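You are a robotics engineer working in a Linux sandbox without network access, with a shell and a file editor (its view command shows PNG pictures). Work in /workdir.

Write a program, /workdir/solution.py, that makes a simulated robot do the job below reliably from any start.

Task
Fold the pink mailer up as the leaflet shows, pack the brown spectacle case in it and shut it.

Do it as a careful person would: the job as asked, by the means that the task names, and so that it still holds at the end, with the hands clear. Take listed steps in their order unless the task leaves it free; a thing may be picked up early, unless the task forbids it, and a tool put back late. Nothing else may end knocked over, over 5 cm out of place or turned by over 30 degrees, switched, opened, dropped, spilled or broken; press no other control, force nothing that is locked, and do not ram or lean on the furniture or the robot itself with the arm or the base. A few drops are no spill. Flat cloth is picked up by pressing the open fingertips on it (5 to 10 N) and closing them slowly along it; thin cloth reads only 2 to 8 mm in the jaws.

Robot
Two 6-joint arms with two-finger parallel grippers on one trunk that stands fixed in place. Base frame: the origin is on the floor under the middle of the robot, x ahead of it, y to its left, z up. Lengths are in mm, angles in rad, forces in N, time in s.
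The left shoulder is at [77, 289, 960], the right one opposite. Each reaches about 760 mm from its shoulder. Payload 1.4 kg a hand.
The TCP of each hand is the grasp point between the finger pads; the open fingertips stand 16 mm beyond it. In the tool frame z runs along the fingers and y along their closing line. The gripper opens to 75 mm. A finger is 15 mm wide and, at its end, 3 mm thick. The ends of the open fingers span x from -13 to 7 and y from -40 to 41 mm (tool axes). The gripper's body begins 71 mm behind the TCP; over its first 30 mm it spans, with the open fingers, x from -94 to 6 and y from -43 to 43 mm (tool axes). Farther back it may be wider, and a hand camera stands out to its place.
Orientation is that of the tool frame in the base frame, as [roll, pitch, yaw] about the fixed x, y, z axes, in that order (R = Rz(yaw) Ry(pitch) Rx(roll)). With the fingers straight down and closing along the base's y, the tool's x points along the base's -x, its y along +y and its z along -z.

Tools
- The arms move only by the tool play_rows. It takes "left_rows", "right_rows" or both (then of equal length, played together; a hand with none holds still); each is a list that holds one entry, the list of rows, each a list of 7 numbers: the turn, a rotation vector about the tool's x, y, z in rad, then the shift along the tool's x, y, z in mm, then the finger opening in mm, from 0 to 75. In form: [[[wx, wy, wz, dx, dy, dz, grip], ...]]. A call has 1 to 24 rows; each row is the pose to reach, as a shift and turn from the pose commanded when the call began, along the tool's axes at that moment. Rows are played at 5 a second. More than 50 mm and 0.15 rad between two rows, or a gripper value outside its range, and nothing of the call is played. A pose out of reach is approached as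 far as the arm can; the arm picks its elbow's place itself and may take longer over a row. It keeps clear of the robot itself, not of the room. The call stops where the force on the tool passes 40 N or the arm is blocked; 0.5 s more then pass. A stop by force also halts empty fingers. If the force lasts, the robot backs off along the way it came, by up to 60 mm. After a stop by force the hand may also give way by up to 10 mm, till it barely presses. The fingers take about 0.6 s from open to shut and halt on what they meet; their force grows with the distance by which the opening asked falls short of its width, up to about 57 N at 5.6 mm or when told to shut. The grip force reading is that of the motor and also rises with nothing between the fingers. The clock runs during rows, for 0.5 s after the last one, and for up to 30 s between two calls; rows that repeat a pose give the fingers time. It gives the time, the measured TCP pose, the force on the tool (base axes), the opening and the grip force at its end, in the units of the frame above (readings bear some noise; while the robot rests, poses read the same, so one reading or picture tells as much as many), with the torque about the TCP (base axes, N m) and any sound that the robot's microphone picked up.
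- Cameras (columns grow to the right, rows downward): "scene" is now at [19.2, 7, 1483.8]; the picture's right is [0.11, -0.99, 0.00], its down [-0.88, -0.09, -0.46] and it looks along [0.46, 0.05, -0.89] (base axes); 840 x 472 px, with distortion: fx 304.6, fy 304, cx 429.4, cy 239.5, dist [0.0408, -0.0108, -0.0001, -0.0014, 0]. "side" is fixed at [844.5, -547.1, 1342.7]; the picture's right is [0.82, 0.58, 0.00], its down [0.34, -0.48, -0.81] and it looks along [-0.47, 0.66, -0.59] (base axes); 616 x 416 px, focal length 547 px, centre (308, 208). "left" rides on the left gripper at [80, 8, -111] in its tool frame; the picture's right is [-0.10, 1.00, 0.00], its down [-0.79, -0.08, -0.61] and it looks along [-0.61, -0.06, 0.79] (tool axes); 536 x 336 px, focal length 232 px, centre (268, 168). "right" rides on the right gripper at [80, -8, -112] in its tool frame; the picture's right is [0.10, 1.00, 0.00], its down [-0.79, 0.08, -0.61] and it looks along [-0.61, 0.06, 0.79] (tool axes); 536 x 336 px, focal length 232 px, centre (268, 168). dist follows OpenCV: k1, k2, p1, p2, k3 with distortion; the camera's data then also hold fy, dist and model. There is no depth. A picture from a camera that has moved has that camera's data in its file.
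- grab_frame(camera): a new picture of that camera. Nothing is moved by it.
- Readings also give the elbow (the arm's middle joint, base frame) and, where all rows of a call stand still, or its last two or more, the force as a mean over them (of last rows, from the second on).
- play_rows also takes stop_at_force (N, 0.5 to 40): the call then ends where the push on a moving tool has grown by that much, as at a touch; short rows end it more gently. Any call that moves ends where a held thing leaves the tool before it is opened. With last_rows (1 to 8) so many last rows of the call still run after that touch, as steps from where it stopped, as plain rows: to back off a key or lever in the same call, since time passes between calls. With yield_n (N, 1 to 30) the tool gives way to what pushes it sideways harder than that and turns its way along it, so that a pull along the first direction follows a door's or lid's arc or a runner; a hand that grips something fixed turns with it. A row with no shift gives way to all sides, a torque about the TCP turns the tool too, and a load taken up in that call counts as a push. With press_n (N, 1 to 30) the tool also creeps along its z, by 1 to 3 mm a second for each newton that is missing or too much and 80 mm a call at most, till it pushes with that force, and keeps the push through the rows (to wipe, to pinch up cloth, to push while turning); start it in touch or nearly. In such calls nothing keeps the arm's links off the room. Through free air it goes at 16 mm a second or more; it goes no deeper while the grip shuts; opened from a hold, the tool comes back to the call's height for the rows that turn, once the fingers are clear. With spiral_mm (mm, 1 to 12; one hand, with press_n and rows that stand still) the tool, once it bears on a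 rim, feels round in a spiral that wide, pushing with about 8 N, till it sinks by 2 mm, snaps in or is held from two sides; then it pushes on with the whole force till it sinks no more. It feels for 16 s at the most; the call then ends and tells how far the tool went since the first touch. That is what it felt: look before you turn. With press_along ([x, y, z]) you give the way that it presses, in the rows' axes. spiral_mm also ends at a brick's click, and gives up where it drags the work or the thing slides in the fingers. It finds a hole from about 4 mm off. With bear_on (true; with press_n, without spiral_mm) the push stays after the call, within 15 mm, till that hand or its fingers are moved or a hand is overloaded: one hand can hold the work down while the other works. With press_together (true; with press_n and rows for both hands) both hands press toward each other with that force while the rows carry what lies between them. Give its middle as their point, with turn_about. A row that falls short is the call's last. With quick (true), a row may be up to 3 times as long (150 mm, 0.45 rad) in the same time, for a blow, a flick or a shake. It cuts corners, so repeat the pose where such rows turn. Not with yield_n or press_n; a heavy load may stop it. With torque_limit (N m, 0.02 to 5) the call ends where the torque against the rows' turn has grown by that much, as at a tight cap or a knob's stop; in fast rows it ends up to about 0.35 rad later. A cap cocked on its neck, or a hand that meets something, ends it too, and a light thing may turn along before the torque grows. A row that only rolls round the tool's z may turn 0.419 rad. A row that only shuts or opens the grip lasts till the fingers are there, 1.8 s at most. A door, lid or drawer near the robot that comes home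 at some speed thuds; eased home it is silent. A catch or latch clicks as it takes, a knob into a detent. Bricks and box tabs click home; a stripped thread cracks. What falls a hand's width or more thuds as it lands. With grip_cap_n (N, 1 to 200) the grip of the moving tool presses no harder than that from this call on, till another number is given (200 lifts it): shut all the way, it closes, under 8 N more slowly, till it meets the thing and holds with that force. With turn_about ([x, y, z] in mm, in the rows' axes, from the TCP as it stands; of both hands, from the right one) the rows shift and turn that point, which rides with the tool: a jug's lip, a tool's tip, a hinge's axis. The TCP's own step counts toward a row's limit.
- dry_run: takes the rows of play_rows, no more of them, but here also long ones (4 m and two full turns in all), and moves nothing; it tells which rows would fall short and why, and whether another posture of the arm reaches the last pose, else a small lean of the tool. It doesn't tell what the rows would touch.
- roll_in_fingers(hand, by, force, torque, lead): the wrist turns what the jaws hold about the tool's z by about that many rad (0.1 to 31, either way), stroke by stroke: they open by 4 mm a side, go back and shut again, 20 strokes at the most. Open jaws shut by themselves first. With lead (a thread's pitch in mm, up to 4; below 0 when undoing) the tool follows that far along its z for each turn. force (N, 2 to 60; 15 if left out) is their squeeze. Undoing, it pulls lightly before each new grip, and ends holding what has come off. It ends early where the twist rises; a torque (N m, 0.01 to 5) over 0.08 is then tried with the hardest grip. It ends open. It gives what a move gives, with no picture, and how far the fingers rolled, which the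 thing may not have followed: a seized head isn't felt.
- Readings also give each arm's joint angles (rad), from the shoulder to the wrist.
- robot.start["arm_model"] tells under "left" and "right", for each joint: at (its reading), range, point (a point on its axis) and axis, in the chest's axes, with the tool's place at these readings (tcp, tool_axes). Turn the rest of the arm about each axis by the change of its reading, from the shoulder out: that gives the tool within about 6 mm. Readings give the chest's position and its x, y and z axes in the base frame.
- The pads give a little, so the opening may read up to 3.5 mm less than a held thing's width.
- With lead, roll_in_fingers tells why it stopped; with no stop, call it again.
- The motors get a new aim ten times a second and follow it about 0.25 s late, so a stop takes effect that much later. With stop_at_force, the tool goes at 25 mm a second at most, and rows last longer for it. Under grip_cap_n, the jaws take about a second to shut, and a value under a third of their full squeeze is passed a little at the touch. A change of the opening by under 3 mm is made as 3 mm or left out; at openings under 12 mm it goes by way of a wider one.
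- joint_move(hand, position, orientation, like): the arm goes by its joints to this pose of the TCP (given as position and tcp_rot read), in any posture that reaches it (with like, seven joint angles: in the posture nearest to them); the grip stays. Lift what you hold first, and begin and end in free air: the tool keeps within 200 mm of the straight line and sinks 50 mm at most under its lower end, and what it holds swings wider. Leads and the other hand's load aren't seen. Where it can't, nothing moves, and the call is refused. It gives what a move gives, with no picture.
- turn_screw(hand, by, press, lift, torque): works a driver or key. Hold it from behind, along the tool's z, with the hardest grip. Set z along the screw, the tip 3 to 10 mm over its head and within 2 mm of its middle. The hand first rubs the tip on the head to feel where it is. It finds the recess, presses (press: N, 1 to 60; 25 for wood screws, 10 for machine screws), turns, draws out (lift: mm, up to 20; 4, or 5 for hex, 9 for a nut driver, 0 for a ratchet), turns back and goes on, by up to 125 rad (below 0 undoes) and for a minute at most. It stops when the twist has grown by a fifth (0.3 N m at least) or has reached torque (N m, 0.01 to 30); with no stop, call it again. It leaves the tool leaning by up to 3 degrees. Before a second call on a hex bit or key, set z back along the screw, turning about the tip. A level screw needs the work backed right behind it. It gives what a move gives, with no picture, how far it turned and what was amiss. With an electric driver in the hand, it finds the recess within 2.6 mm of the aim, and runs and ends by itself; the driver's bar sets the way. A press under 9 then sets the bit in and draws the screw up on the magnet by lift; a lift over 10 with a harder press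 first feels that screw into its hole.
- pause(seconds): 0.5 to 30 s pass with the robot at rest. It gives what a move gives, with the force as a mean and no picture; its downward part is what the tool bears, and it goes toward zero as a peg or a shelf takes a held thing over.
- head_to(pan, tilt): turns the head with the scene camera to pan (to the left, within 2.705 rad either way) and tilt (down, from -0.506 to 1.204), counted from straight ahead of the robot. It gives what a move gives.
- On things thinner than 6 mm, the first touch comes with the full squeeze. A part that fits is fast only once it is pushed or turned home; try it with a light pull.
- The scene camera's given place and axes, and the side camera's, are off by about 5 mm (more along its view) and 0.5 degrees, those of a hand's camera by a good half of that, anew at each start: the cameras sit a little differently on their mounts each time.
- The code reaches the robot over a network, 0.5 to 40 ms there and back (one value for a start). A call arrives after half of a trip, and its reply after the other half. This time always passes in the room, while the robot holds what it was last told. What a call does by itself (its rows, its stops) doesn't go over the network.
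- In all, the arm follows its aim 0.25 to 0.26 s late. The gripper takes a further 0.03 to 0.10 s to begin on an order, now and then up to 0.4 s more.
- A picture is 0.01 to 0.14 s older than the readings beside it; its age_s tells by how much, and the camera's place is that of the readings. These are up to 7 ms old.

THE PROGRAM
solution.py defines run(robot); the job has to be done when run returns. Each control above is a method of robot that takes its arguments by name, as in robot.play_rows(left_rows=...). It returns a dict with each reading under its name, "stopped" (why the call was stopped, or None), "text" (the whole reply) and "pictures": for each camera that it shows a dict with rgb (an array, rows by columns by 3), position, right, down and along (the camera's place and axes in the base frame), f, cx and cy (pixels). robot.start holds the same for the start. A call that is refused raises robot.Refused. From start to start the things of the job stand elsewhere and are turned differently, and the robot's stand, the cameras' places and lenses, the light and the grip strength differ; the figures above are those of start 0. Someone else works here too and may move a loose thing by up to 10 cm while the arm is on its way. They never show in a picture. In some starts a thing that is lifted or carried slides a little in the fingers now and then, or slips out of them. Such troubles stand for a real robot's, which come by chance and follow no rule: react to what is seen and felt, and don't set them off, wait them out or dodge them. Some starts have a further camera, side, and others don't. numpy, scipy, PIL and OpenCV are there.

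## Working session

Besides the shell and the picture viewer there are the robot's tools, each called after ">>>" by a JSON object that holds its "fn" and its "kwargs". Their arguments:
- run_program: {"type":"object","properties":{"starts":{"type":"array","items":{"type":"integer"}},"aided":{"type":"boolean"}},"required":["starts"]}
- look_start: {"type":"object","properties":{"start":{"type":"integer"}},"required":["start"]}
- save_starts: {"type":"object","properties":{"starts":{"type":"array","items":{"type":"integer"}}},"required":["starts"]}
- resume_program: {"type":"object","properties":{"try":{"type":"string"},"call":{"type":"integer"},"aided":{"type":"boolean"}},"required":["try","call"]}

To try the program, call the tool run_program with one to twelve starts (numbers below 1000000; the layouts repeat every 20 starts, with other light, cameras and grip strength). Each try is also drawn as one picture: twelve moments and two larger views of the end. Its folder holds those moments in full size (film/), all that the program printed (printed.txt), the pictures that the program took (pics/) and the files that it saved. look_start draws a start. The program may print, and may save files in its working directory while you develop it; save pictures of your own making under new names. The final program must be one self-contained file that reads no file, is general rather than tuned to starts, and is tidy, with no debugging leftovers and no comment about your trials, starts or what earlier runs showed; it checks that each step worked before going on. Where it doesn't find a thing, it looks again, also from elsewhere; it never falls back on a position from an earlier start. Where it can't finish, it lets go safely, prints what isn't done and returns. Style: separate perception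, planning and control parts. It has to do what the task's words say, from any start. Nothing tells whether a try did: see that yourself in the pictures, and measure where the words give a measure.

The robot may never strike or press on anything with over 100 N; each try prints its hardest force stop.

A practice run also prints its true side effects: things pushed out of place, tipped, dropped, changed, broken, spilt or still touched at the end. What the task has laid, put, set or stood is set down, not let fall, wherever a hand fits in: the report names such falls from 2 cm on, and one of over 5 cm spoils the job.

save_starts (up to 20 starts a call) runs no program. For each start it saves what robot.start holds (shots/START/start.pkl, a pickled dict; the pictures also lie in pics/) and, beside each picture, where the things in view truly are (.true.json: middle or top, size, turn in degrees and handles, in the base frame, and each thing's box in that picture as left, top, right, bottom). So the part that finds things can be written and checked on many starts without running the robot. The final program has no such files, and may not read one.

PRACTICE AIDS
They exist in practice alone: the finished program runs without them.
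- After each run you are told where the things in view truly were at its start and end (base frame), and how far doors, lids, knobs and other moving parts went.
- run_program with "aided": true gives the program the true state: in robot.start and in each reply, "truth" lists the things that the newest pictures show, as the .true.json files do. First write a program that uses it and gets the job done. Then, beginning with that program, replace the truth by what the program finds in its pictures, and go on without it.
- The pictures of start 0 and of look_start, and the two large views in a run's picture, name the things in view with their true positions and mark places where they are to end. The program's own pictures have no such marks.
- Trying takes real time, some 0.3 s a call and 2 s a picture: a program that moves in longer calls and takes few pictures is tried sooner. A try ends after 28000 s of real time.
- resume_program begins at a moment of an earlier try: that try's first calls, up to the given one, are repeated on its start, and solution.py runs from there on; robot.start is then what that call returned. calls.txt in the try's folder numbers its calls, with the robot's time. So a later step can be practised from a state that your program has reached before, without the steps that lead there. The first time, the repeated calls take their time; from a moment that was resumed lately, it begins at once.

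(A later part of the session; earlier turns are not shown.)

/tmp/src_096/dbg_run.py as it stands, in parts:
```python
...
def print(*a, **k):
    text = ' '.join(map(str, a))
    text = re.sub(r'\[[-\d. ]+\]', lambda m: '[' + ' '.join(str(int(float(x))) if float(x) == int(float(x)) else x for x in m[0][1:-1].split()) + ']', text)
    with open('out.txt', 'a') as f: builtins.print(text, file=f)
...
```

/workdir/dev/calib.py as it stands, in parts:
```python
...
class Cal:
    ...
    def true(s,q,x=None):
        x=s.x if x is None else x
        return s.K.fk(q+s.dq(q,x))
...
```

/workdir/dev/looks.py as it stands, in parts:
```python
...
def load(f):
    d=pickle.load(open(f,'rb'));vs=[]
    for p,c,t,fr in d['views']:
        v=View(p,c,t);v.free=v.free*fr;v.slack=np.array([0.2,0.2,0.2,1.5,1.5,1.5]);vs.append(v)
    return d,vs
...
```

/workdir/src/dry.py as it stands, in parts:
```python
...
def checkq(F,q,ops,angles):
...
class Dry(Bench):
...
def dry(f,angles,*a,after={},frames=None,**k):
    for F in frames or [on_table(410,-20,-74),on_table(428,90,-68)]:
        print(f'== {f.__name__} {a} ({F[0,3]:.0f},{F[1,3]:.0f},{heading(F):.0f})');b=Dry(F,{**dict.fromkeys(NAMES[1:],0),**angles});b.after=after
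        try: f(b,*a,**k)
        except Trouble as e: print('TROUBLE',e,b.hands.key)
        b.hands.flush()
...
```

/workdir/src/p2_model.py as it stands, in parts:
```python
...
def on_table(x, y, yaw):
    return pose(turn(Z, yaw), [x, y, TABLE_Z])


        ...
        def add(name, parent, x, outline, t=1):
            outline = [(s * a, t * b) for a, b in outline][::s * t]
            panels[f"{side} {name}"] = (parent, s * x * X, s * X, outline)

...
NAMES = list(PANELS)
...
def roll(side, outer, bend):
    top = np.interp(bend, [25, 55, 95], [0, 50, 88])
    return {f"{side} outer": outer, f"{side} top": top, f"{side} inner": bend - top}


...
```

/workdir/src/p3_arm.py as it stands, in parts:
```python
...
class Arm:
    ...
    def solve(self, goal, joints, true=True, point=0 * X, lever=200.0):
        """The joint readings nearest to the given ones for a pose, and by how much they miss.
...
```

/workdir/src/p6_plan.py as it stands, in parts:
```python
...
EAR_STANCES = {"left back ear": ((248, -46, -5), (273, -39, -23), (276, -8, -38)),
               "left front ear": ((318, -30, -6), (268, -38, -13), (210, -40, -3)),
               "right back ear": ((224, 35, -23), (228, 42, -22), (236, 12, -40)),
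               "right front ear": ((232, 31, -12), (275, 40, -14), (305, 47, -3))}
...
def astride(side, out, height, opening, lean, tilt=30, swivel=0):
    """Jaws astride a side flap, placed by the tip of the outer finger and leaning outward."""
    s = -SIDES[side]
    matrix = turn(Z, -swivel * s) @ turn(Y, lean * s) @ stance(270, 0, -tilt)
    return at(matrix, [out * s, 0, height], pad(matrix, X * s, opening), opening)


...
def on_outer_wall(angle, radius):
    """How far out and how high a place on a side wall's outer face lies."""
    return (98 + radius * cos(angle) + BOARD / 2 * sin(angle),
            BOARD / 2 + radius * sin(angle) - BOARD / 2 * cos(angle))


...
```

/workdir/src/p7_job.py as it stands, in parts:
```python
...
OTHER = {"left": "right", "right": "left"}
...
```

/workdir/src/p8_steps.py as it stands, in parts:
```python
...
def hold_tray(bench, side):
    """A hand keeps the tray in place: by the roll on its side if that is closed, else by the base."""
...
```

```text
truly, at the start (base frame, mm): pink mailer middle [283.0, 103.0, 741.0], turned -9.0 degrees; brown spectacle case middle [575.0, -129.0, 756.0], turned -61.0 degrees; pink mailer inside top [284.0, 107.0, 743.0], turned -9.0 degrees; pink mailer back wall middle [296.0, 184.0, 741.0], turned to -0.0 degrees (shut 90.0, open 0.0); pink mailer right back ear middle [414.0, 165.0, 741.0], turned to 0.0 degrees (shut 90.0, open 0.0); pink mailer right lid wing middle [412.0, 249.0, 741.0], turned to 0.0 degrees (shut 90.0, open 0.0); pink mailer lid middle [308.0, 264.0, 741.0], turned to -0.0 degrees (shut 90.0, open 0.0); pink mailer right outer wall middle [406.0, 84.0, 741.0], turned to -0.0 degrees (shut 90.0, open 0.0); pink mailer right wall top middle [434.0, 80.0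, 741.0], turned to 0.0 degrees (shut 90.0, open 0.0); pink mailer right inner wall middle [462.0, 76.0, 741.0], turned to 0.0 degrees (shut 90.0, open 0.0); pink mailer tuck flap middle [320.0, 340.0, 741.0], turned to -0.0 degrees (shut 90.0, open 0.0); pink mailer front wall middle [271.0, 22.0, 741.0], turned to 0.0 degrees (shut 90.0, open 0.0); pink mailer right front ear middle [389.0, 5.0, 741.0], turned to -0.0 degrees (shut 90.0, open 0.0); pink mailer left back ear middle [177.0, 201.0, 741.0], turned to 0.0 degrees (shut 90.0, open 0.0); pink mailer left lid wing middle [204.0, 281.0, 741.0], turned to 0.0 degrees (shut 90.0, open 0.0); pink mailer left outer wall middle [161.0, 122.0, 741.0], turned to -0.0 degrees (shut 90.0, open 0.0)
truly, at the end (base frame, mm): pink mailer middle [415.0, 6.0, 741.0], turned -80.0 degrees; brown spectacle case middle [421.0, 4.0, 759.0], turned 104.0 degrees; pink mailer inside top [419.0, 7.0, 743.0], turned -80.0 degrees; leaflet middle [583.0, 358.0, 873.0], turned -46.0 degrees; pink mailer left wall top middle [398.0, 100.0, 793.0], turned to 89.0 degrees (shut 90.0, open 0.0); pink mailer left front ear middle [367.0, 94.0, 766.0], turned to 89.5 degrees (shut 90.0, open 0.0); pink mailer left outer wall middle [398.0, 103.0, 767.0], turned to 89.4 degrees (shut 90.0, open 0.0); pink mailer right front ear middle [400.0, -93.0, 766.0], turned to 89.5 degrees (shut 90.0, open 0.0); pink mailer left inner wall middle [399.0, 96.0, 768.0], turned to 90.1 degrees (shut 90.0, open 0.0); pink mailer right wall top middle [432.0, -87.0, 793.0], turned to 81.0 degrees (shut 90.0, open 0.0); pink mailer left lid wing middle [400.0, 88.0, 772.0], turned to 101.9 degrees (shut 90.0, open 0.0); pink mailer left back ear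 middle [429.0, 105.0, 765.0], turned to 89.5 degrees (shut 90.0, open 0.0); pink mailer right outer wall middle [433.0, -91.0, 767.0], turned to 89.5 degrees (shut 90.0, open 0.0); pink mailer right inner wall middle [431.0, -84.0, 769.0], turned to 98.1 degrees (shut 90.0, open 0.0); pink mailer right lid wing middle [430.0, -77.0, 772.0], turned to 96.8 degrees (shut 90.0, open 0.0); pink mailer right back ear middle [463.0, -82.0, 765.0], turned to 89.5 degrees (shut 90.0, open 0.0)
truly, parts that move: pink mailer back wall turns from 90 (shut) to 0 (open) degrees: -0 at the start, -0.1 to 144.9 on the way, 91.3 at the end; pink mailer right back ear turns from 90 (shut) to 0 (open) degrees: 0 at the start, -8.2 to 155.5 on the way, 89.5 at the end; pink mailer right lid wing turns from 90 (shut) to 0 (open) degrees: 0 at the start, 0 to 172 on the way, 96.8 at the end; pink mailer lid turns from 90 (shut) to 0 (open) degrees: -0 at the start, -6.5 to 91.1 on the way, 91.1 at the end; pink mailer right outer wall turns from 90 (shut) to 0 (open) degrees: -0 at the start, -0.1 to 90.5 on the way, 89.5 at the end; pink mailer right wall top turns from 90 (shut) to 0 (open) degrees: 0 at the start, -0.1 to 98.8 on the way, 81 at the end; pink mailer right inner wall turns from 90 (shut) to 0 (open) degrees: 0 at the start, -0.3 to 113.4 on the way, 98.1 at the end; pink mailer tuck flap turns from 90 (shut) to 0 (open) degrees: -0 at the start, -0 to 117.8 on the way, 88.4 at the end

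start 64: the program ran to its end; ended at 1162 s after 677 calls; force stops 0; side effects: none; picture: runs/131_start64/film.png
truly, at the start (base frame, mm): pink mailer middle [247.0, 118.0, 741.0], turned -42.0 degrees; brown spectacle case middle [552.0, -35.0, 756.0], turned -73.0 degrees; pink mailer inside top [250.0, 121.0, 743.0], turned -42.0 degrees; pink mailer left lid wing middle [279.0, 311.0, 741.0], turned to 0.0 degrees (shut 90.0, open 0.0); pink mailer lid middle [356.0, 239.0, 741.0], turned to -0.0 degrees (shut 90.0, open 0.0); pink mailer tuck flap middle [408.0, 295.0, 741.0], turned to -0.0 degrees (shut 90.0, open 0.0); pink mailer left back ear middle [213.0, 258.0, 741.0], turned to 0.0 degrees (shut 90.0, open 0.0); pink mailer back wall middle [302.0, 179.0, 741.0], turned to -0.0 degrees (shut 90.0, open 0.0); leaflet middle [518.0, 439.0, 873.0], turned -47.0 degrees; pink mailer right lid wing middle [435.0, 169.0, 741.0], turned to 0.0 degrees (shut 90.0, open 0.0); pink mailer left outer wall middle [155.0, 202.0, 741.0], turned to -0.0 degrees (shut 90.0, open 0.0); pink mailer left wall top middle [134.0, 221.0, 741.0], turned to 0.0 degrees (shut 90.0, open 0.0); pink mailer left inner wall middle [113.0, 240.0, 741.0], turned to 0.0 degrees (shut 90.0, open 0.0); pink mailer right back ear middle [390.0, 98.0, 741.0], turned to 0.0 degrees (shut 90.0, open 0.0); pink mailer right outer wall middle [339.0, 35.0, 741.0], turned to -0.0 degrees (shut 90.0, open 0.0); pink mailer left front ear middle [104.0, 139.0, 741.0], turned to -0.0 degrees (shut 90.0, open 0.0)
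truly, at the end (base frame, mm): pink mailer middle [384.0, 3.0, 741.0], turned -89.0 degrees; brown spectacle case middle [391.0, 3.0, 759.0], turned -88.0 degrees; pink mailer inside top [388.0, 3.0, 743.0], turned -89.0 degrees; leaflet middle [518.0, 439.0, 873.0], turned -47.0 degrees; pink mailer right wall top middle [386.0, -92.0, 793.0], turned to 81.4 degrees (shut 90.0, open 0.0); pink mailer left wall top middle [382.0, 98.0, 793.0], turned to 87.3 degrees (shut 90.0, open 0.0); pink mailer right front ear middle [353.0, -93.0, 766.0], turned to 89.5 degrees (shut 90.0, open 0.0); pink mailer left front ear middle [350.0, 98.0, 766.0], turned to 89.5 degrees (shut 90.0, open 0.0); pink mailer right outer wall middle [386.0, -96.0, 767.0], turned to 89.5 degrees (shut 90.0, open 0.0); pink mailer left outer wall middle [382.0, 101.0, 767.0], turned to 89.4 degrees (shut 90.0, open 0.0); pink mailer right inner wall middle [386.0, -88.0, 768.0], turned to 97.7 degrees (shut 90.0, open 0.0); pink mailer right lid wing middle [385.0, -82.0, 772.0], turned to 96.7 degrees (shut 90.0, open 0.0); pink mailer left inner wall middle [382.0, 94.0, 768.0], turned to 91.9 degrees (shut 90.0, open 0.0); pink mailer left lid wing middle [382.0, 88.0, 772.0], turned to 95.8 degrees (shut 90.0, open 0.0); pink mailer right back ear middle [417.0, -92.0, 765.0], turned to 89.5 degrees (shut 90.0, open 0.0); pink mailer left back ear middle [414.0, 99.0, 765.0], turned to 89.5 degrees (shut 90.0, open 0.0)
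truly, parts that move: pink mailer left lid wing turns from 90 (shut) to 0 (open) degrees: 0 at the start, 0 to 172 on the way, 95.8 at the end; pink mailer lid turns from 90 (shut) to 0 (open) degrees: -0 at the start, -5.6 to 91 on the way, 91 at the end; pink mailer tuck flap turns from 90 (shut) to 0 (open) degrees: -0 at the start, -0 to 130.6 on the way, 88.5 at the end; pink mailer left back ear turns from 90 (shut) to 0 (open) degrees: 0 at the start, -22.7 to 158.4 on the way, 89.5 at the end; pink mailer back wall turns from 90 (shut) to 0 (open) degrees: -0 at the start, -0.1 to 145 on the way, 91.4 at the end; pink mailer right lid wing turns from 90 (shut) to 0 (open) degrees: 0 at the start, 0 to 172 on the way, 96.7 at the end; pink mailer left outer wall turns from 90 (shut) to 0 (open) degrees: -0 at the start, -6.5 to 90.5 on the way, 89.4 at the end; pink mailer left wall top turns from 90 (shut) to 0 (open) degrees: 0 at the start, -0.5 to 98.6 on the way, 87.3 at the end

start 66: the program ran to its end; ended at 1172 s after 664 calls; force stops 0; side effects: none; picture: runs/131_start66/film.png
truly, at the start (base frame, mm): pink mailer middle [375.0, 155.0, 741.0], turned -53.0 degrees; brown spectacle case middle [625.0, 82.0, 756.0], turned -34.0 degrees; pink mailer inside top [378.0, 157.0, 743.0], turned -53.0 degrees; pink mailer left back ear middle [368.0, 299.0, 741.0], turned to 0.0 degrees (shut 90.0, open 0.0); pink mailer left outer wall middle [301.0, 254.0, 741.0], turned to -0.0 degrees (shut 90.0, open 0.0); pink mailer left wall top middle [283.0, 277.0, 741.0], turned to 0.0 degrees (shut 90.0, open 0.0); pink mailer left inner wall middle [266.0, 300.0, 741.0], turned to 0.0 degrees (shut 90.0, open 0.0);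 pink mailer left lid wing middle [443.0, 338.0, 741.0], turned to 0.0 degrees (shut 90.0, open 0.0); pink mailer left front ear middle [239.0, 202.0, 741.0], turned to -0.0 degrees (shut 90.0, open 0.0); pink mailer back wall middle [441.0, 204.0, 741.0], turned to -0.0 degrees (shut 90.0, open 0.0); pink mailer lid middle [505.0, 253.0, 741.0], turned to -0.0 degrees (shut 90.0, open 0.0); pink mailer front wall middle [310.0, 106.0, 741.0], turned to 0.0 degrees (shut 90.0, open 0.0); pink mailer tuck flap middle [566.0, 299.0, 741.0], turned to -0.0 degrees (shut 90.0, open 0.0); pink mailer right back ear middle [512.0, 108.0, 741.0], turned to 0.0 degrees (shut 90.0, open 0.0); pink mailer right outer wall middle [450.0, 56.0, 741.0], turned to -0.0 degrees (shut 90.0, open 0.0); pink mailer right lid wing middle [570.0, 170.0, 741.0], turned to 0.0 degrees (shut 90.0, open 0.0)
truly, at the end (base frame, mm): pink mailer middle [399.0, 55.0, 741.0], turned -81.0 degrees; brown spectacle case middle [407.0, 57.0, 759.0], turned 99.0 degrees; pink mailer inside top [402.0, 56.0, 743.0], turned -81.0 degrees; pink mailer left wall top middle [384.0, 149.0, 793.0], turned to 88.1 degrees (shut 90.0, open 0.0); pink mailer left front ear middle [352.0, 144.0, 766.0], turned to 89.5 degrees (shut 90.0, open 0.0); pink mailer left outer wall middle [384.0, 153.0, 767.0], turned to 89.4 degrees (shut 90.0, open 0.0); pink mailer left inner wall middle [385.0, 146.0, 768.0], turned to 91.1 degrees (shut 90.0, open 0.0); pink mailer left lid wing middle [385.0, 139.0, 772.0], turned to 96.0 degrees (shut 90.0, open 0.0); pink mailer left back ear middle [415.0, 154.0, 765.0], turned to 89.5 degrees (shut 90.0, open 0.0); pink mailer lid middle [399.0, 55.0, 790.0], turned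 to 91.1 degrees (shut 90.0, open 0.0); pink mailer front wall middle [342.0, 47.0, 767.0], turned to 89.1 degrees (shut 90.0, open 0.0); pink mailer tuck flap middle [345.0, 47.0, 766.0], turned to 88.4 degrees (shut 90.0, open 0.0); pink mailer right front ear middle [381.0, -44.0, 766.0], turned to 89.5 degrees (shut 90.0, open 0.0); pink mailer right wall top middle [413.0, -39.0, 793.0], turned to 81.3 degrees (shut 90.0, open 0.0); pink mailer back wall middle [454.0, 64.0, 767.0], turned to 91.3 degrees (shut 90.0, open 0.0); pink mailer right outer wall middle [414.0, -42.0, 767.0], turned to 89.5 degrees (shut 90.0, open 0.0)
truly, parts that move: pink mailer left back ear turns from 90 (shut) to 0 (open) degrees: 0 at the start, -22.1 to 156.6 on the way, 89.5 at the end; pink mailer left outer wall turns from 90 (shut) to 0 (open) degrees: -0 at the start, -3.3 to 90.5 on the way, 89.4 at the end; pink mailer left wall top turns from 90 (shut) to 0 (open) degrees: 0 at the start, -0.1 to 98.8 on the way, 88.1 at the end; pink mailer left inner wall turns from 90 (shut) to 0 (open) degrees: 0 at the start, 0 to 103.3 on the way, 91.1 at the end; pink mailer left lid wing turns from 90 (shut) to 0 (open) degrees: 0 at the start, 0 to 172 on the way, 96 at the end; pink mailer left front ear turns from 90 (shut) to 0 (open) degrees: -0 at the start, -69 to 169.8 on the way, 89.5 at the end; pink mailer back wall turns from 90 (shut) to 0 (open) degrees: -0 at the start, -0.2 to 144.5 on the way, 91.3 at the end; pink mailer lid turns from 90 (shut) to 0 (open) degrees: -0 at the start, -4.3 to 91.1 on the way, 91.1 at the end

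start 69: the program ran to its end; ended at 1241 s after 695 calls; force stops 0; side effects: none; picture: runs/131_start69/film.png
truly, at the start (base frame, mm): pink mailer middle [378.0, 250.0, 741.0], turned -15.0 degrees; brown spectacle case middle [622.0, -6.0, 756.0], turned -87.0 degrees; pink mailer inside top [379.0, 253.0, 743.0], turned -15.0 degrees; pink mailer left back ear middle [283.0, 358.0, 741.0], turned to 0.0 degrees (shut 90.0, open 0.0); pink mailer left outer wall middle [258.0, 282.0, 741.0], turned to -0.0 degrees (shut 90.0, open 0.0); pink mailer left lid wing middle [318.0, 435.0, 741.0], turned to 0.0 degrees (shut 90.0, open 0.0); pink mailer back wall middle [399.0, 329.0, 741.0], turned to -0.0 degrees (shut 90.0, open 0.0); pink mailer left wall top middle [230.0, 289.0, 741.0], turned to 0.0 degrees (shut 90.0, open 0.0); pink mailer left inner wall middle [203.0, 296.0, 741.0], turned to 0.0 degrees (shut 90.0, open 0.0); pink mailer lid middle [420.0, 406.0, 741.0], turned to -0.0 degrees (shut 90.0, open 0.0); pink mailer left front ear middle [241.0, 202.0, 741.0], turned to -0.0 degrees (shut 90.0, open 0.0); pink mailer front wall middle [357.0, 171.0, 741.0], turned to 0.0 degrees (shut 90.0, open 0.0); pink mailer tuck flap middle [440.0, 481.0, 741.0], turned to -0.0 degrees (shut 90.0, open 0.0); pink mailer right back ear middle [514.0, 297.0, 741.0], turned to 0.0 degrees (shut 90.0, open 0.0); pink mailer right lid wing middle [522.0, 381.0, 741.0], turned to 0.0 degrees (shut 90.0, open 0.0); pink mailer right outer wall middle [497.0, 217.0, 741.0], turned to -0.0 degrees (shut 90.0, open 0.0)
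truly, at the end (base frame, mm): pink mailer middle [447.0, 106.0, 741.0], turned -79.0 degrees; brown spectacle case middle [454.0, 106.0, 759.0], turned -76.0 degrees; pink mailer inside top [451.0, 106.0, 743.0], turned -79.0 degrees; pink mailer left wall top middle [428.0, 199.0, 793.0], turned to 90.3 degrees (shut 90.0, open 0.0); pink mailer left front ear middle [397.0, 193.0, 766.0], turned to 89.5 degrees (shut 90.0, open 0.0); pink mailer left outer wall middle [428.0, 202.0, 767.0], turned to 89.4 degrees (shut 90.0, open 0.0); pink mailer left inner wall middle [429.0, 195.0, 767.0], turned to 88.9 degrees (shut 90.0, open 0.0); pink mailer left lid wing middle [430.0, 187.0, 772.0], turned to 101.6 degrees (shut 90.0, open 0.0); pink mailer left back ear middle [459.0, 205.0, 765.0], turned to 89.5 degrees (shut 90.0, open 0.0); pink mailer front wall middle [391.0, 95.0, 767.0], turned to 89.2 degrees (shut 90.0, open 0.0); pink mailer tuck flap middle [394.0, 95.0, 766.0], turned to 88.4 degrees (shut 90.0, open 0.0); pink mailer lid middle [447.0, 106.0, 790.0], turned to 91.1 degrees (shut 90.0, open 0.0); pink mailer back wall middle [502.0, 116.0, 767.0], turned to 91.3 degrees (shut 90.0, open 0.0); leaflet middle [625.0, 530.0, 873.0], turned -35.0 degrees; pink mailer right wall top middle [465.0, 12.0, 793.0], turned to 75.0 degrees (shut 90.0, open 0.0); pink mailer right lid wing middle [463.0, 22.0, 772.0], turned to 96.7 degrees (shut 90.0, open 0.0)
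truly, parts that move: pink mailer left back ear turns from 90 (shut) to 0 (open) degrees: 0 at the start, -22.9 to 157.6 on the way, 89.5 at the end; pink mailer left outer wall turns from 90 (shut) to 0 (open) degrees: -0 at the start, -3.8 to 90.5 on the way, 89.4 at the end; pink mailer left lid wing turns from 90 (shut) to 0 (open) degrees: 0 at the start, 0 to 172 on the way, 101.6 at the end; pink mailer back wall turns from 90 (shut) to 0 (open) degrees: -0 at the start, -0.1 to 144.9 on the way, 91.3 at the end; pink mailer left wall top turns from 90 (shut) to 0 (open) degrees: 0 at the start, 0 to 98.9 on the way, 90.3 at the end; pink mailer left inner wall turns from 90 (shut) to 0 (open) degrees: 0 at the start, -0.2 to 103.7 on the way, 88.9 at the end; pink mailer lid turns from 90 (shut) to 0 (open) degrees: -0 at the start, -5 to 91.1 on the way, 91.1 at the end; pink mailer left front ear turns from 90 (shut) to 0 (open) degrees: -0 at the start, -75.7 to 172 on the way, 89.5 at the end
```

```bash
cd /workdir; ./odd 131
```

```text
=== 131_start53
 calibrated [8, 6] 1.06
1@61 277,150,-53 [0 1 1]
4@115 lift side flap left 1 426,-17,-69 [0 2 0] LI=14
6@148 lift side flap left 2 424,-13,-70 [0 0 0] LI=26
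    packed [2 6 19] 2 seen [3 5 2]
=== 131_start54
 calibrated [8, 8] 0.98
1@61 316,33,-54 [0 2 0]
    packed [1 9 19] 1 seen [2 8 2]
=== 131_start56
 !! t23 ["left hand out of reach, : row 8 (row 8: the arm would meet the robot's body; short by 4.0 mm and 0.017 rad)"]
 !! t24 ["left hand out of reach, : row 1 (row 1: the arm would meet the robot's body; short by 11.0 mm and 0.052 rad)"]
 calibrated [6, 8] 0.86
1@62 258,121,-48 [0 1 1] ERR LO+10 LI+77 LFE+135
4@116 lift side flap left 1 422,-17,-70 [0 1 0] LI=14
5@132 lift side flap left 2 422,-17,-70 [0 0 0] LI=27
10@251 raise front wall 1 432,-11,-71 [0 0 0] front=35 RBE=-6
11@281 raise front wall 2 433,-10,-71 [0 0 1] front=88 LFE=-36 RFE=-36
    packed [-3 3 19] 3 seen [2 4 4]
=== 131_start57
 calibrated [8, 8] 0.91
1@60 371,-6,-71 [0 0 2]
3@95 lift side flap left 1 420,-19,-70 [0 0 0] LI=14
4@111 lift side flap left 2 419,-16,-70 [0 -3 0] LI=25
    packed [1 6 19] 2 seen [2 4 3]
18@514 carry tray 1 410,3,-79 [8 -3 12]
19@524 carry tray 2 407,3,-81 [6 -2 9]
=== 131_start58
 calibrated [8, 7] 0.92
 !! t84 ["right hand out of reach, : row 1 (row 1: the arm can't take that pose from this posture; short by 0.0 mm and 0.052 
1@61 423,-48,-58 [0 1 0]
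 !! t849 ["right hand out of reach, : row 1 (row 1: the arm can't take that pose from this posture; short by 0.0 mm and 0.052
    packed [-2 10 19] 2 seen [1 9 2]
=== 131_start59
 calibrated [7, 5] 0.69
1@60 263,56,-43 [0 1 0] ERR LFE+130
    packed [1 3 19] 0 seen [1 3 1]
=== 131_start60
 calibrated [8, 8] 1.21
1@61 412,38,-78 [0 0 1]
    packed [2 7 19] -3 seen [4 5 -4]
=== 131_start61
 calibrated [8, 8] 0.63
1@60 481,86,-68 [0 0 1]
    packed [-2 9 19] 1 seen [-3 8 1]
=== 131_start62
 calibrated [8, 7] 0.79
1@61 290,102,-10 [0 0 0] ERR LI+23
    packed [2 5 19] 2 seen [5 5 3]
=== 131_start64
 calibrated [7, 8] 0.71
1@59 258,116,-44 [0 0 2] ERR LO+14 LI+28 LFE+156
4@113 lift side flap left 1 425,-17,-70 [0 2 0] LI=14
5@129 lift side flap left 2 425,-17,-70 [0 0 0] LI=26
    packed [0 5 19] 2 seen [3 5 2]
=== 131_start66
 calibrated [8, 8] 0.8
1@71 383,157,-53 [0 1 0]
    packed [-1 8 19] 1 seen [0 10 1]
=== 131_start69
 calibrated [8, 8] 0.91
1@59 376,250,-15 [0 1 -1]
    packed [2 8 19] 0 seen [3 9 1]
18@514 carry tray 1 442,109,-74 [6 0 18]
21@562 carry tray 1 445,107,-76 [4 2 20]
24@612 carry tray 1 447,109,-77 [3 0 23]
25@622 carry tray 2 443,107,-77 [3 2 19]
```

```bash
cd /workdir; for d in runs/131*; do echo -n "${d#runs/131_} RT: "; grep '^LOOK' $d/out.txt | grep -E 'RO=(89|90)' | sed 's/ERR.*//' | grep -o 'RT=[0-9]*' | cut -c4- | tr '\n' ' '; echo -n ' | '; grep '^LOOK' $d/out.txt | tail -1 | grep -oE '(lid|tuck|LW|RW|LT)=[0-9]+' | tr '\n' ' '; echo; done; ./step 131_start69 'close side wall right 1' | tail -8;  ./step 131_start69 'crease side wall left 1' | head -5; ./step 131_start69 'close side wall left 1' | tail -6; python3 - <<'E'
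import json,glob
for n in (53,54,56,57,59,42,44,49):
    for f in glob.glob(f'/workdir/shots/{n}/pics/*scene.true.json'):
        T=json.load(open(f));T=T if isinstance(T,list) else T['things']
        print(n,[(t['centre'],t['yaw']) for t in T if t['name']=='leaflet'])
E
```

```text
start53 RT: 82 81 80 80 80 80 80 80 80 80 80 80 80  | lid=91 tuck=88 LT=87 LW=97 RW=96 
start54 RT: 81 79 77 77 77 77 77 77 77 77 77 77 77  | lid=91 tuck=88 LT=88 LW=102 RW=101 
start56 RT: 82 82 82 82 82 82 82 82 82 82 82 82 82  | lid=91 tuck=88 LT=90 LW=96 RW=102 
start57 RT: 82 81 79 79 79 79 79 79 79 79 79 79 79 79  | lid=91 tuck=88 LT=90 LW=97 RW=96 
start58 RT: 82 80 78 78 78 78 78 78 78 78 78 78 78  | lid=91 tuck=88 LT=90 LW=97 RW=102 
start59 RT: 81 80 80 80 80 80 80 80 80 80 80 80 80  | lid=91 tuck=88 LT=89 LW=98 RW=98 
start60 RT: 82 81 79 79 79 79 79 79 79 79 79 79 79  | lid=91 tuck=88 LT=89 LW=97 RW=96 
start61 RT: 81 79 77 77 77 77 77 77 77 77 77 77 77  | lid=91 tuck=88 LT=90 LW=96 RW=96 
start62 RT: 82 81 81 81 81 81 81 81 81 81 81 81 81  | lid=91 tuck=88 LT=89 LW=102 RW=97 
start64 RT: 84 83 82 82 81 81 81 81 81 81 81 81 81  | lid=91 tuck=88 LT=87 LW=96 RW=97 
start66 RT: 83 82 81 81 81 81 81 81 81 81 81 81 81  | lid=91 tuck=88 LT=88 LW=96 RW=96 
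start69 RT: 79 77 75 75 75 75 75 75 75 75 75 75 75 75 75 75  | lid=91 tuck=88 LT=90 LW=102 RW=97 
  .r [97 -1 36] err [-4 -1 7] F3+2 box [0 -1 -1] RBE=96 RFE=92 RT=61 RI=61
  .r [97 -1 33] err [-4 -1 9] F3+4 box [0 -1 -1] RBE=95 RFE=94 RT=58 RI=80
  .r [96 -1 31] err [-4 -2 10] F2+6 box [0 -1 -1] RBE=94 RT=54 RI=96
squeeze r tip [128 1 28] err [-4 1 6] rot 1 f [0 0 3] w16/9N box [0 -1 -1] back=80 front=84 RBE=89 RO=89 RFE=89 RT=54 RI=109
squeeze r tip [130 1 29] err [-2 1 7] rot 1 f [1 0 2] w8/29N box [0 -1 -1] RI=122
  !! t706 ['heard: click, click']
crimp24 r tip [101 0 29] err [0 0 9] rot 1 f [0 -4 15] w16/52N box [0 0 0] back=83 RT=80 RI=100
LOOK14 call 401 t722 at 437,149,-65 moved [2 0 2] vs [0 0 2] 0.90 front=87 back=87 LI=22 LFE=90 LBE=82 RO=90 RT=79 RI=100 RFE=90 RBE=90
>> crease side wall left 1
  .l [-192 -1 8] err [2 -2 1] F1-0 box [0 -2 -2] RI=102
  .l [-164 -2 7] err [6 -4 1] F4-1 box [0 -2 -2] LO=4 LT=5 LI=33 lid=1
  .l [-160 0 11] err [0 -1 0] F2-1 box [0 -2 -2] LO=7 LT=6 LI=34
  .l [-154 1 18] err [-3 0 -1] F4-1 box [0 -2 -2] LO=14 lid=2
squeeze l tip [-126 0 23] err [7 0 1] rot 2 f [0 -1 4] w20/12N box [0 3 -1] LBE=89 LO=89 LT=97 LI=62 lid=1 RT=77 RI=104
squeeze l tip [-126 0 23] err [7 0 1] rot 2 f [-1 -3 5] w18/26N box [0 3 -1] LT=93 LI=68
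  ~~ box [1, 7, 3] call 467 close_side_wall | if crimp_side_wall(bench, side):
  !! t827 ['heard: click, click']
crimp8  l tip [-95 1 24] err [2 1 3] rot 0 f [-1 0 10] w11/52N box [-1 5 2] LT=82 LI=98
LOOK16 call 484 t844 at 440,145,-66 moved [-1 7 3] vs [0 2 1] 0.79 front=88 back=89 LO=89 LT=90 LI=89 LFE=90 LBE=90 RO=90 RT=75 RI=104 
53 []
54 []
56 [([576.0, 379.0, 873.0], -47.0)]
57 []
59 []
42 []
44 [([518.0, 439.0, 873.0], -47.0)]
49 []
```

View /workdir/runs/131_start69/film.png

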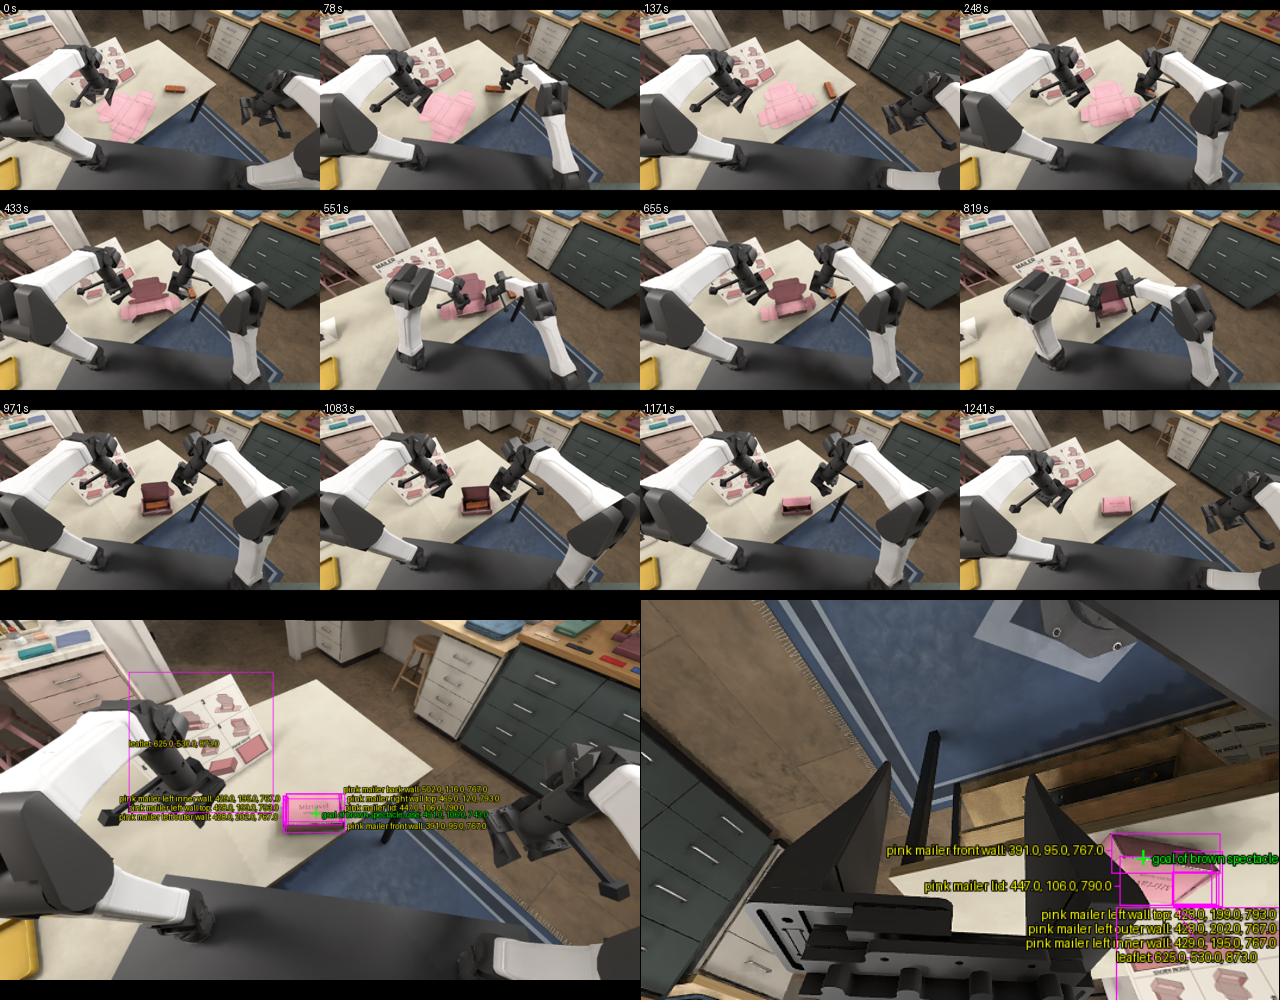

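```bash
cd /workdir; ./step 131_start69 'double wing left 1' | tail -12; ./step 131_start69 'double wing right 1' | tail -12; ./step 131_start54 'double wing right 1' | tail -8; ./step 131_start61 'double wing right 1' | tail -8; grep -B6 -A3 '^flat' runs/125*/out.txt | cut -c1-120 | tail -12
```

```text
  .l [-105 30 119] err [0 0 1] F1+1 box [0 -1 4] LW=63
  .l [-98 23 119] err [1 -3 1] F1+1 box [0 -1 4] LW=78
  .l [-91 22 120] err [0 -1 1] F2+1 box [0 -1 4] LW=89
  .l [-82 22 120] err [2 -3 1] F2+0 box [0 -1 4] LW=104
  .l [-75 24 120] err [1 -1 1] F2-0 box [0 -1 4] LW=116 front=90
  .l [-69 29 119] err [-1 -1 1] F2+0 box [0 -2 3] LW=128
  .l [-64 34 119] err [-2 0 0] F2+0 box [0 -2 3] LW=142
  .l [-60 40 118] err [-2 -1 -1] F1+0 box [0 -2 3] LW=153
  .l [-59 45 118] err [-3 -1 -1] F1+1 box [0 -2 3] LW=162
flat    l tip [-60 51 117] err [-2 1 -1] rot 1 f [-3 -1 0] w6/14N box [0 -1 2] LW=172 tuck=3
free    l tip [-137 28 157] err [0 1 1] rot 1 f [2 -1 0] w66/0N box [0 -2 3] LW=102
LOOK20 call 552 t971 at 447,108,-74 moved [0 0 5] vs [0 2 1] 0.86 front=89 back=89 LO=89 LT=90 LI=89 LFE=90 LBE=90 LW=102 RO=90 RT=75 R
  .r [108 32 116] err [1 -1 -2] F1+0 box [0 -1 0] RW=54
  .r [102 27 114] err [1 -1 -4] F1+0 box [0 -1 0] RW=66
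  .r [94 24 115] err [0 -1 -3] F2+0 box [0 -1 0] LO=89 RW=80
  .r [85 25 115] err [-1 -2 -3] F2-0 box [0 -1 0] RW=96
  .r [77 24 114] err [-2 -4 -4] F2-0 box [0 -1 0] RW=109
  .r [73 29 118] err [1 -2 0] F2-0 box [0 -1 0] LO=89 RW=119
  .r [71 34 118] err [5 -2 0] F2+1 box [0 -1 0] LO=89 front=88 RW=128
  .r [66 40 118] err [5 -2 -1] F1+1 box [0 -1 0] LO=89 front=89 RW=144
  .r [65 45 117] err [6 -3 -1] F1+1 box [0 -1 0] LO=89 front=88 RW=156
flat    r tip [63 47 117] err [6 0 -1] rot 1 f [4 1 2] w5/52N box [-1 -2 -1] lid=1 tuck=3 RW=172
free    r tip [138 24 154] err [1 -2 -2] rot 0 f [-1 -4 0] w66/0N box [0 -1 0] front=88 RW=97
LOOK22 call 587 t1036 at 445,107,-76 moved [0 0 1] vs [0 1 1] 0.85 front=88 back=90 LO=89 LT=90 LI=89 LFE=90 LBE=90 LW=102 RO=90 RT=75 
  .r [79 23 116] err [-1 -6 -2] F2-0 box [0 -2 -2] RW=112
  .r [72 27 116] err [0 -5 -2] F2-0 box [0 -2 -2] front=90 RW=126
  .r [68 34 117] err [2 -3 -1] F2+0 box [0 -2 -2] front=89 RW=142
  .r [63 40 116] err [1 -3 -2] F1+0 box [0 -2 -2] front=90 RW=155
  .r [62 43 116] err [3 -5 -2] F1+0 box [0 -2 -1] RW=161
flat    r tip [59 45 116] err [2 -2 -2] rot 1 f [1 -3 0] w6/21N box [0 -2 -3] RW=172
free    r tip [139 26 156] err [2 0 -1] rot 0 f [0 -1 -1] w66/0N box [0 -2 -3] RW=102
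LOOK20 call 561 t984 at 409,-1,-84 moved [0 0 -1] vs [0 2 1] 0.84 front=89 back=90 LO=89 LT=88 LI=92 LFE=90 LBE=90 LW=102 RO=90 RT=77 R
  .r [73 28 115] err [2 -3 -3] F2-0 box [-1 -2 1] RW=124
  .r [69 33 116] err [4 -3 -3] F2+0 box [-1 -2 2] RW=136
  ~~ box [2, 2, 3] call 559 double_wing | bench.drive(3, **{side: push, other: braced(held, push)})
  .r [62 38 116] err [2 -2 -2] F1+0 box [0 -1 2] LO=88 RW=151
  .r [61 44 116] err [3 -2 -2] F1+0 box [-1 -1 2] RW=162
flat    r tip [61 48 116] err [4 0 -2] rot 1 f [4 0 2] w6/47N box [-1 -1 1] RW=172
free    r tip [137 26 157] err [0 0 0] rot 0 f [0 -4 0] w66/0N box [-1 -1 1] RW=96
LOOK21 call 567 t987 at 415,57,-78 moved [0 1 1] vs [1 2 0] 0.81 front=89 back=89 LO=89 LT=90 LI=89 LFE=90 LBE=90 LW=96 RO=90 RT=77 RI=
packed [0 11 19] 3 seen [-1 13 2]
--
  .r [83 24 115] err [-2 -3 -3] F2+0 box [0 0 0] RW=102
  .r [76 23 115] err [-2 -5 -3] F2-0 box [0 0 0] front=90 RW=115
  .r [67 27 118] err [-3 -4 0] F2-1 box [0 0 0] RW=131
  .r [65 34 117] err [1 -3 -1] F2-0 box [0 0 -1] LO=88 RW=143
  .r [61 39 116] err [2 -4 -2] F1-0 box [0 0 -1] RW=151
  .r [60 45 116] err [3 -3 -2] F1-0 box [0 0 -1] RW=165
flat    r tip [60 46 116] err [3 -1 -2] rot 1 f [1 -2 1] w6/33N box [0 0 -2] RW=172
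free    r tip [138 27 154] err [1 0 -2] rot 0 f [-1 1 -1] w66/0N box [0 0 -2] RW=93
LOOK21 call 578 t1024 at 405,60,-81 moved [0 0 -3] vs [0 -1 -1] 0.82 front=90 back=89 LO=89 LT=89 LI=90 LFE=90 LBE=90 LW
packed [0 12 19] 4 seen [-1 14 3]
```

```bash
cd /workdir; sed -n '541,548p;576,583p' runs/131_start69/calls.txt | cut -c1-200
```

```text
541 950.0 s play_rows
542 951.0 s play_rows
543 952.0 s play_rows
544 953.2 s play_rows
545 954.0 s play_rows
546 961.4 s play_rows
547 964.1 s play_rows
548 967.6 s play_rows
576 1020.5 s play_rows
577 1021.9 s play_rows
578 1022.9 s play_rows
579 1024.2 s play_rows
580 1024.9 s play_rows
581 1028.1 s play_rows
582 1030.8 s play_rows
583 1034.0 s play_rows
```

```bash
cd /workdir; for s in 53 54 56 62 64; do echo $s; ./step 131_start$s 'close side wall right 1' 150 | tail -12 | sed 's/tip.*\] w/w/; s/box \[[^]]*\]//' | grep -v '!!' | cut -c1-100; done; ./step 131_start69 'crease side wall right 1' 150 | tail -12 | sed 's/tip.*\] w/w/; s/box \[[^]]*\]//'
```

```text
53
  .r [102 -4 36] err [0 -2 -3] F2-1  RBE=93 RO=90 RT=53 RI=21
  .r [101 -4 36] err [-2 -2 -3] F2-1  RBE=95 RT=64 RI=29
  .r [100 -3 36] err [-2 -1 1] F3-1  RBE=96 RT=68 RI=39
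  .r [101 -2 33] err [-2 0 4] F3-0  RT=70 RFE=94 RI=52
  .r [101 0 27] err [-1 2 3] F3+1  back=81 RBE=94 RT=71 RFE=90 RI=70
  .r [99 0 25] err [-3 2 4] F2+1  RBE=94 RI=80
squeeze r w13/11N  back=82 front=83 RBE=91 RO=90 RT=73 RFE=90 RI=98
squeeze r w9/27N  RBE=90 RT=69 RI=111
crimp8  r w11/58N  RT=80 RI=101
LOOK15 call 415 t754 at 427,-7,-70 moved [0 -1 2] vs [0 1 -1] 0.85 front=86 back=88 LI=25 LFE=89 LBE
54
  .r [101 -2 38] err [-2 -1 -1] F2-0  RI=30 RT=48 RO=90 RBE=92
  .r [100 -2 38] err [-3 -2 -1] F2-0  RI=37 RT=58 RO=90 RBE=96
  .r [101 -2 37] err [-3 -1 2] F3+0  RI=50 RT=62 RBE=97
  .r [100 0 33] err [-3 1 4] F3+1  RI=70 RT=58 RBE=95
  .r [101 0 30] err [-3 1 6] F3+2  RI=85 RT=55 RBE=94
  .r [99 1 25] err [-3 2 4] F2+3  RFE=89 RI=106 RT=51 back=79 RO=89 RBE=90
squeeze r w14/7N  RFE=90 RI=114 RT=54 back=80 RO=90 front=84 RBE=89
squeeze r w8/28N  RI=122 RT=57
crimp24 r w18/55N  RI=100 RT=80 back=83
LOOK13 call 386 t694 at 429,-5,-69 moved [1 -1 2] vs [0 1 1] 0.89 front=87 back=87 LI=21 LFE=87 LBE=
56
  .r [103 0 36] err [1 -1 -2] F2+0  RBE=90 RO=89 RT=50 RI=11
  .r [102 0 37] err [0 -2 -2] F2-0  RBE=94 RO=90 RT=58 RI=16
  .r [101 -1 38] err [-1 -2 -1] F2-1  RBE=97 RT=66 RI=26
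  .r [100 0 37] err [-2 -1 2] F3-0  RBE=97 RT=69 RI=39
  .r [100 1 34] err [-3 0 5] F3+1  RBE=96 RFE=92 RT=66 RI=56
  .r [100 2 28] err [-3 1 4] F3+2  RBE=95 RFE=93 RT=65 RI=74
  .r [100 2 23] err [-3 1 2] F2+2  RBE=92 RO=90 RFE=90 RI=92
squeeze r w11/6N  back=81 RBE=90 front=84 RO=90 RFE=90 RT=65 RI=110
squeeze r w8/31N  RI=114
crimp12 r w13/53N  RT=80 RI=100
LOOK16 call 447 t800 at 429,-14,-69 moved [1 2 1] vs [0 2 2] 0.90 front=86 back=88 LI=24 LFE=89 LBE=
62
  .r [102 -2 37] err [0 -2 -2] F2-0  RBE=92 RO=89 RT=57 RI=19
  .r [100 -3 38] err [-2 -2 -1] F2-1  RBE=95 RO=90 RT=65 RI=28
  .r [100 -2 35] err [-2 -2 0] F3-1  RBE=97 RT=70 RFE=90 RI=42
  .r [99 -1 32] err [-3 0 3] F3+0  RBE=96 RT=68 RI=58
  .r [100 0 29] err [-2 1 5] F3+1  RBE=94 RT=66 RFE=90 RI=75
  .r [98 1 25] err [-4 2 4] F2+2  RBE=92 RT=64 RI=91
squeeze r w9/23N  back=82 RBE=90 RO=90 RT=66 front=84 RFE=90 RI=113
squeeze r w9/38N  
  ~~  call 383 close_side_wall | if crimp_side_wall(bench, side):
crimp12 r w12/54N  RT=80 RI=100
LOOK14 call 400 t722 at 435,-20,-67 moved [1 1 1] vs [0 1 1] 0.88 front=86 back=88 LI=19 LFE=89 LBE=
64
  .r [101 3 36] err [1 0 -2] F2+0  RBE=90 RO=89 RT=44 RI=21
  .r [101 3 37] err [0 -1 -2] F2-1  RBE=93 RO=90 RT=53 RI=26
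  .r [99 2 37] err [-1 -1 -2] F2-1  RBE=95 RT=63 RI=34
  .r [99 2 36] err [-1 -1 1] F3-1  RBE=96 RT=69 RI=44
  .r [99 3 34] err [-2 0 5] F3+0  RT=70 RFE=91 RI=54
  .r [99 4 30] err [-1 1 6] F3+2  RBE=94 RT=68 RI=72
  .r [98 4 25] err [-3 1 4] F2+2  RBE=93 RFE=90 RI=87
squeeze r w9/17N  back=82 RBE=90 front=83 RO=90 RT=69 RFE=90 RI=111
squeeze r w9/39N  
crimp12 r w12/58N  RT=81 RI=99
LOOK15 call 414 t736 at 436,-13,-69 moved [1 -1 2] vs [1 0 4] 0.87 front=87 back=87 LI=25 LFE=88 LBE
clamp   r w2/50N  RO=28 RFE=81 RT=11 RI=26
reach   r w2/50N  RO=24 RT=28
reach   r w2/50N  RO=10 RT=53
reach   r w2/50N  RO=-0 RT=74
reach   r w2/50N  RT=84
reach   r w2/50N  RO=6 RT=78 RI=21
reach   r w2/50N  RO=24 RT=62 RI=17
reach   r w2/49N  RO=41 RT=49 RI=14
reach   r w2/49N  RO=53 RT=39 RI=11
reach   r w2/49N  RO=38 RT=46
reach   r w2/49N  RO=26
LOOK12 call 336 t622 at 441,148,-68 moved [0 0 0] vs [0 2 0] 0.96 front=74 back=66 LI=22 LFE=90 LBE=82 RO=23 RT=42 RI=16 RFE=81 RBE=78 cpu3 ERR lid+4
```

```bash
cd /workdir; export OMP_NUM_THREADS=1 OPENBLAS_NUM_THREADS=1; ./brief 131_start69 | grep '@' | sed -n 10,17p | cut -c1-120; for s in 53 54 56 57 58 59 60 61 62 64 66; do ./step 131_start$s 'crease side wall right 1' 150 | grep '^reach' | sed -n 4p; done;  cat > /tmp/d.py <<'E'
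exec(open('/workdir/src/dry.py').read())
L={'left inner':21,'right inner':21};E={**L,'back':66,'front':80,**{e:83 for e in EAR_STANCES}};R={**E,'back':87,'front':87,**roll('right',90,179)}
for F in (on_table(425,-20,-70),on_table(440,145,-66)):
  for side,A in (('right',E),('left',R)):
    b=Dry(F,{**dict.fromkeys(NAMES[1:],0),**A});hold_tray(b,OTHER[side]);b.hands.worst={}
    for lean in (-18,-24,-30):
        w=astride(side,*np.add(on_outer_wall(3,52),[0,1]),3,lean);q=dict(b.hands.goal);a=b.arms[side];q[side]=a.solve(F@w.tool,a.home)[0]
        o=checkq(F,q,{side:3,OTHER[side]:0},b.angles);print(side,lean,{k:round(v) for k,v in o.items() if v<14 and (k[0]==side[0] or k=='arms')})
E
python3 /tmp/d.py
```

```text
10@267 fold ears left 1 441,150,-68 [0 -1 0] front=81 back=71 LFE=90 LBE=82   ERR tuck-7 RW-6
11@304 fold ears right 1 441,148,-68 [0 1 0] front=75 back=65 RFE=81 RBE=78   ERR tuck-9
12@336 crease side wall right 1 441,148,-68 [0 0 0] RI=16 RO=23 RT=42   ERR lid+4
13@354 square walls 1 435,147,-67 [1 -2 -6] front=86 back=81 RO=19   ERR RW-7
14@401 close side wall right 1 437,149,-65 [2 0 2] back=87 RO=90 RT=79 RI=100 RFE=90 RBE=90   
15@437 crease side wall left 1 436,149,-65 [0 0 -1] LI=14 LO=28 LT=44   
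16@484 close side wall left 1 440,145,-66 [-1 7 3] LO=89 LT=90 LI=89 LBE=90   
17@503 pack case 1 437,143,-66 [0 0 -4]    
reach   r tip [150 -3 4] err [0 -3 0] rot 1 f [2 -1 9] w2/58N box [1 -2 1] RO=6 RT=92 RI=11
reach   r tip [151 0 6] err [1 0 2] rot 0 f [0 0 8] w2/54N box [0 -3 0] RT=76
reach   r tip [150 -3 1] err [0 -3 -3] rot 1 f [0 -1 6] w2/42N box [0 -1 -1] RO=2 RT=104 RI=2
reach   r tip [151 2 8] err [1 2 4] rot 1 f [1 -4 10] w3/47N box [0 0 0] RI=16 RT=86 RO=7
reach   r tip [149 -1 6] err [-1 -1 3] rot 1 f [1 0 10] w3/52N box [0 -1 1] RI=13 RT=90 RO=6
reach   r tip [144 -3 3] err [-6 -3 -1] rot 2 f [-2 -3 7] w2/53N box [1 -12 -2] RT=96
reach   r tip [150 -2 3] err [0 -2 0] rot 1 f [1 -1 8] w2/54N box [0 -2 1] RT=90
reach   r tip [151 0 5] err [1 0 1] rot 0 f [2 -1 8] w2/56N box [0 0 2] RT=84
reach   r tip [149 -4 3] err [-1 -4 0] rot 1 f [1 -3 7] w2/54N box [0 -1 1] RO=2 RT=99 RI=6
reach   r tip [152 1 4] err [2 1 0] rot 0 f [1 0 8] w2/53N box [0 1 -2] RO=-0 RT=86
reach   r tip [150 0 3] err [0 0 -1] rot 1 f [2 -2 7] w2/47N box [0 -1 1] RO=-0 RT=96
right -18 {'r:front': 12, 'r:RI': 2, 'r:RFE': -4, 'r:RBE': 8}
right -24 {'r:front': 9, 'r:RI': 2, 'r:RFE': -6, 'r:RBE': 1}
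right -30 {'r:front': 5, 'r:RI': 1, 'r:RFE': -9, 'r:RBE': -6, 'arms': -1}
  hold_tray:239 n37 llim=10@14 rlim=11@15
  hold_tray:240 n3 r:RO=-5@1 r:RT=-5@1 r:RI=-5@1 r:RFE=-7@1 r:RBE=1@1
left -18 {'l:front': 7, 'l:lid': 6, 'l:LI': 2, 'l:LFE': -2, 'l:LBE': 13, 'l:LW': 6}
left -24 {'l:front': 4, 'l:lid': 5, 'l:LI': 2, 'l:LFE': -5, 'l:LBE': 6, 'l:LW': 5}
left -30 {'l:front': 0, 'l:lid': 5, 'l:LI': 1, 'l:LFE': -8, 'l:LBE': -1, 'l:LW': 6, 'arms': 8}
right -18 {'r:front': 12, 'r:RI': 2, 'r:RFE': -4, 'r:RBE': 8}
right -24 {'r:front': 9, 'r:RI': 2, 'r:RFE': -6, 'r:RBE': 1}
right -30 {'r:front': 5, 'r:RI': 1, 'r:RFE': -9, 'r:RBE': -6, 'arms': 2}
  hold_tray:239 n24 llim=10@5
  hold_tray:240 n3 r:RO=-5@1 r:RT=-5@1 r:RI=-5@1 r:RFE=-7@1 r:RBE=1@1
left -18 {'l:front': 7, 'l:lid': 6, 'l:LI': 2, 'l:LFE': -2, 'l:LBE': 13, 'l:LW': 6}
left -24 {'l:front': 4, 'l:lid': 5, 'l:LI': 2, 'l:LFE': -5, 'l:LBE': 6, 'l:LW': 5}
left -30 {'l:front': 0, 'l:lid': 5, 'l:LI': 1, 'l:LFE': -8, 'l:LBE': -1, 'l:LW': 6}
```

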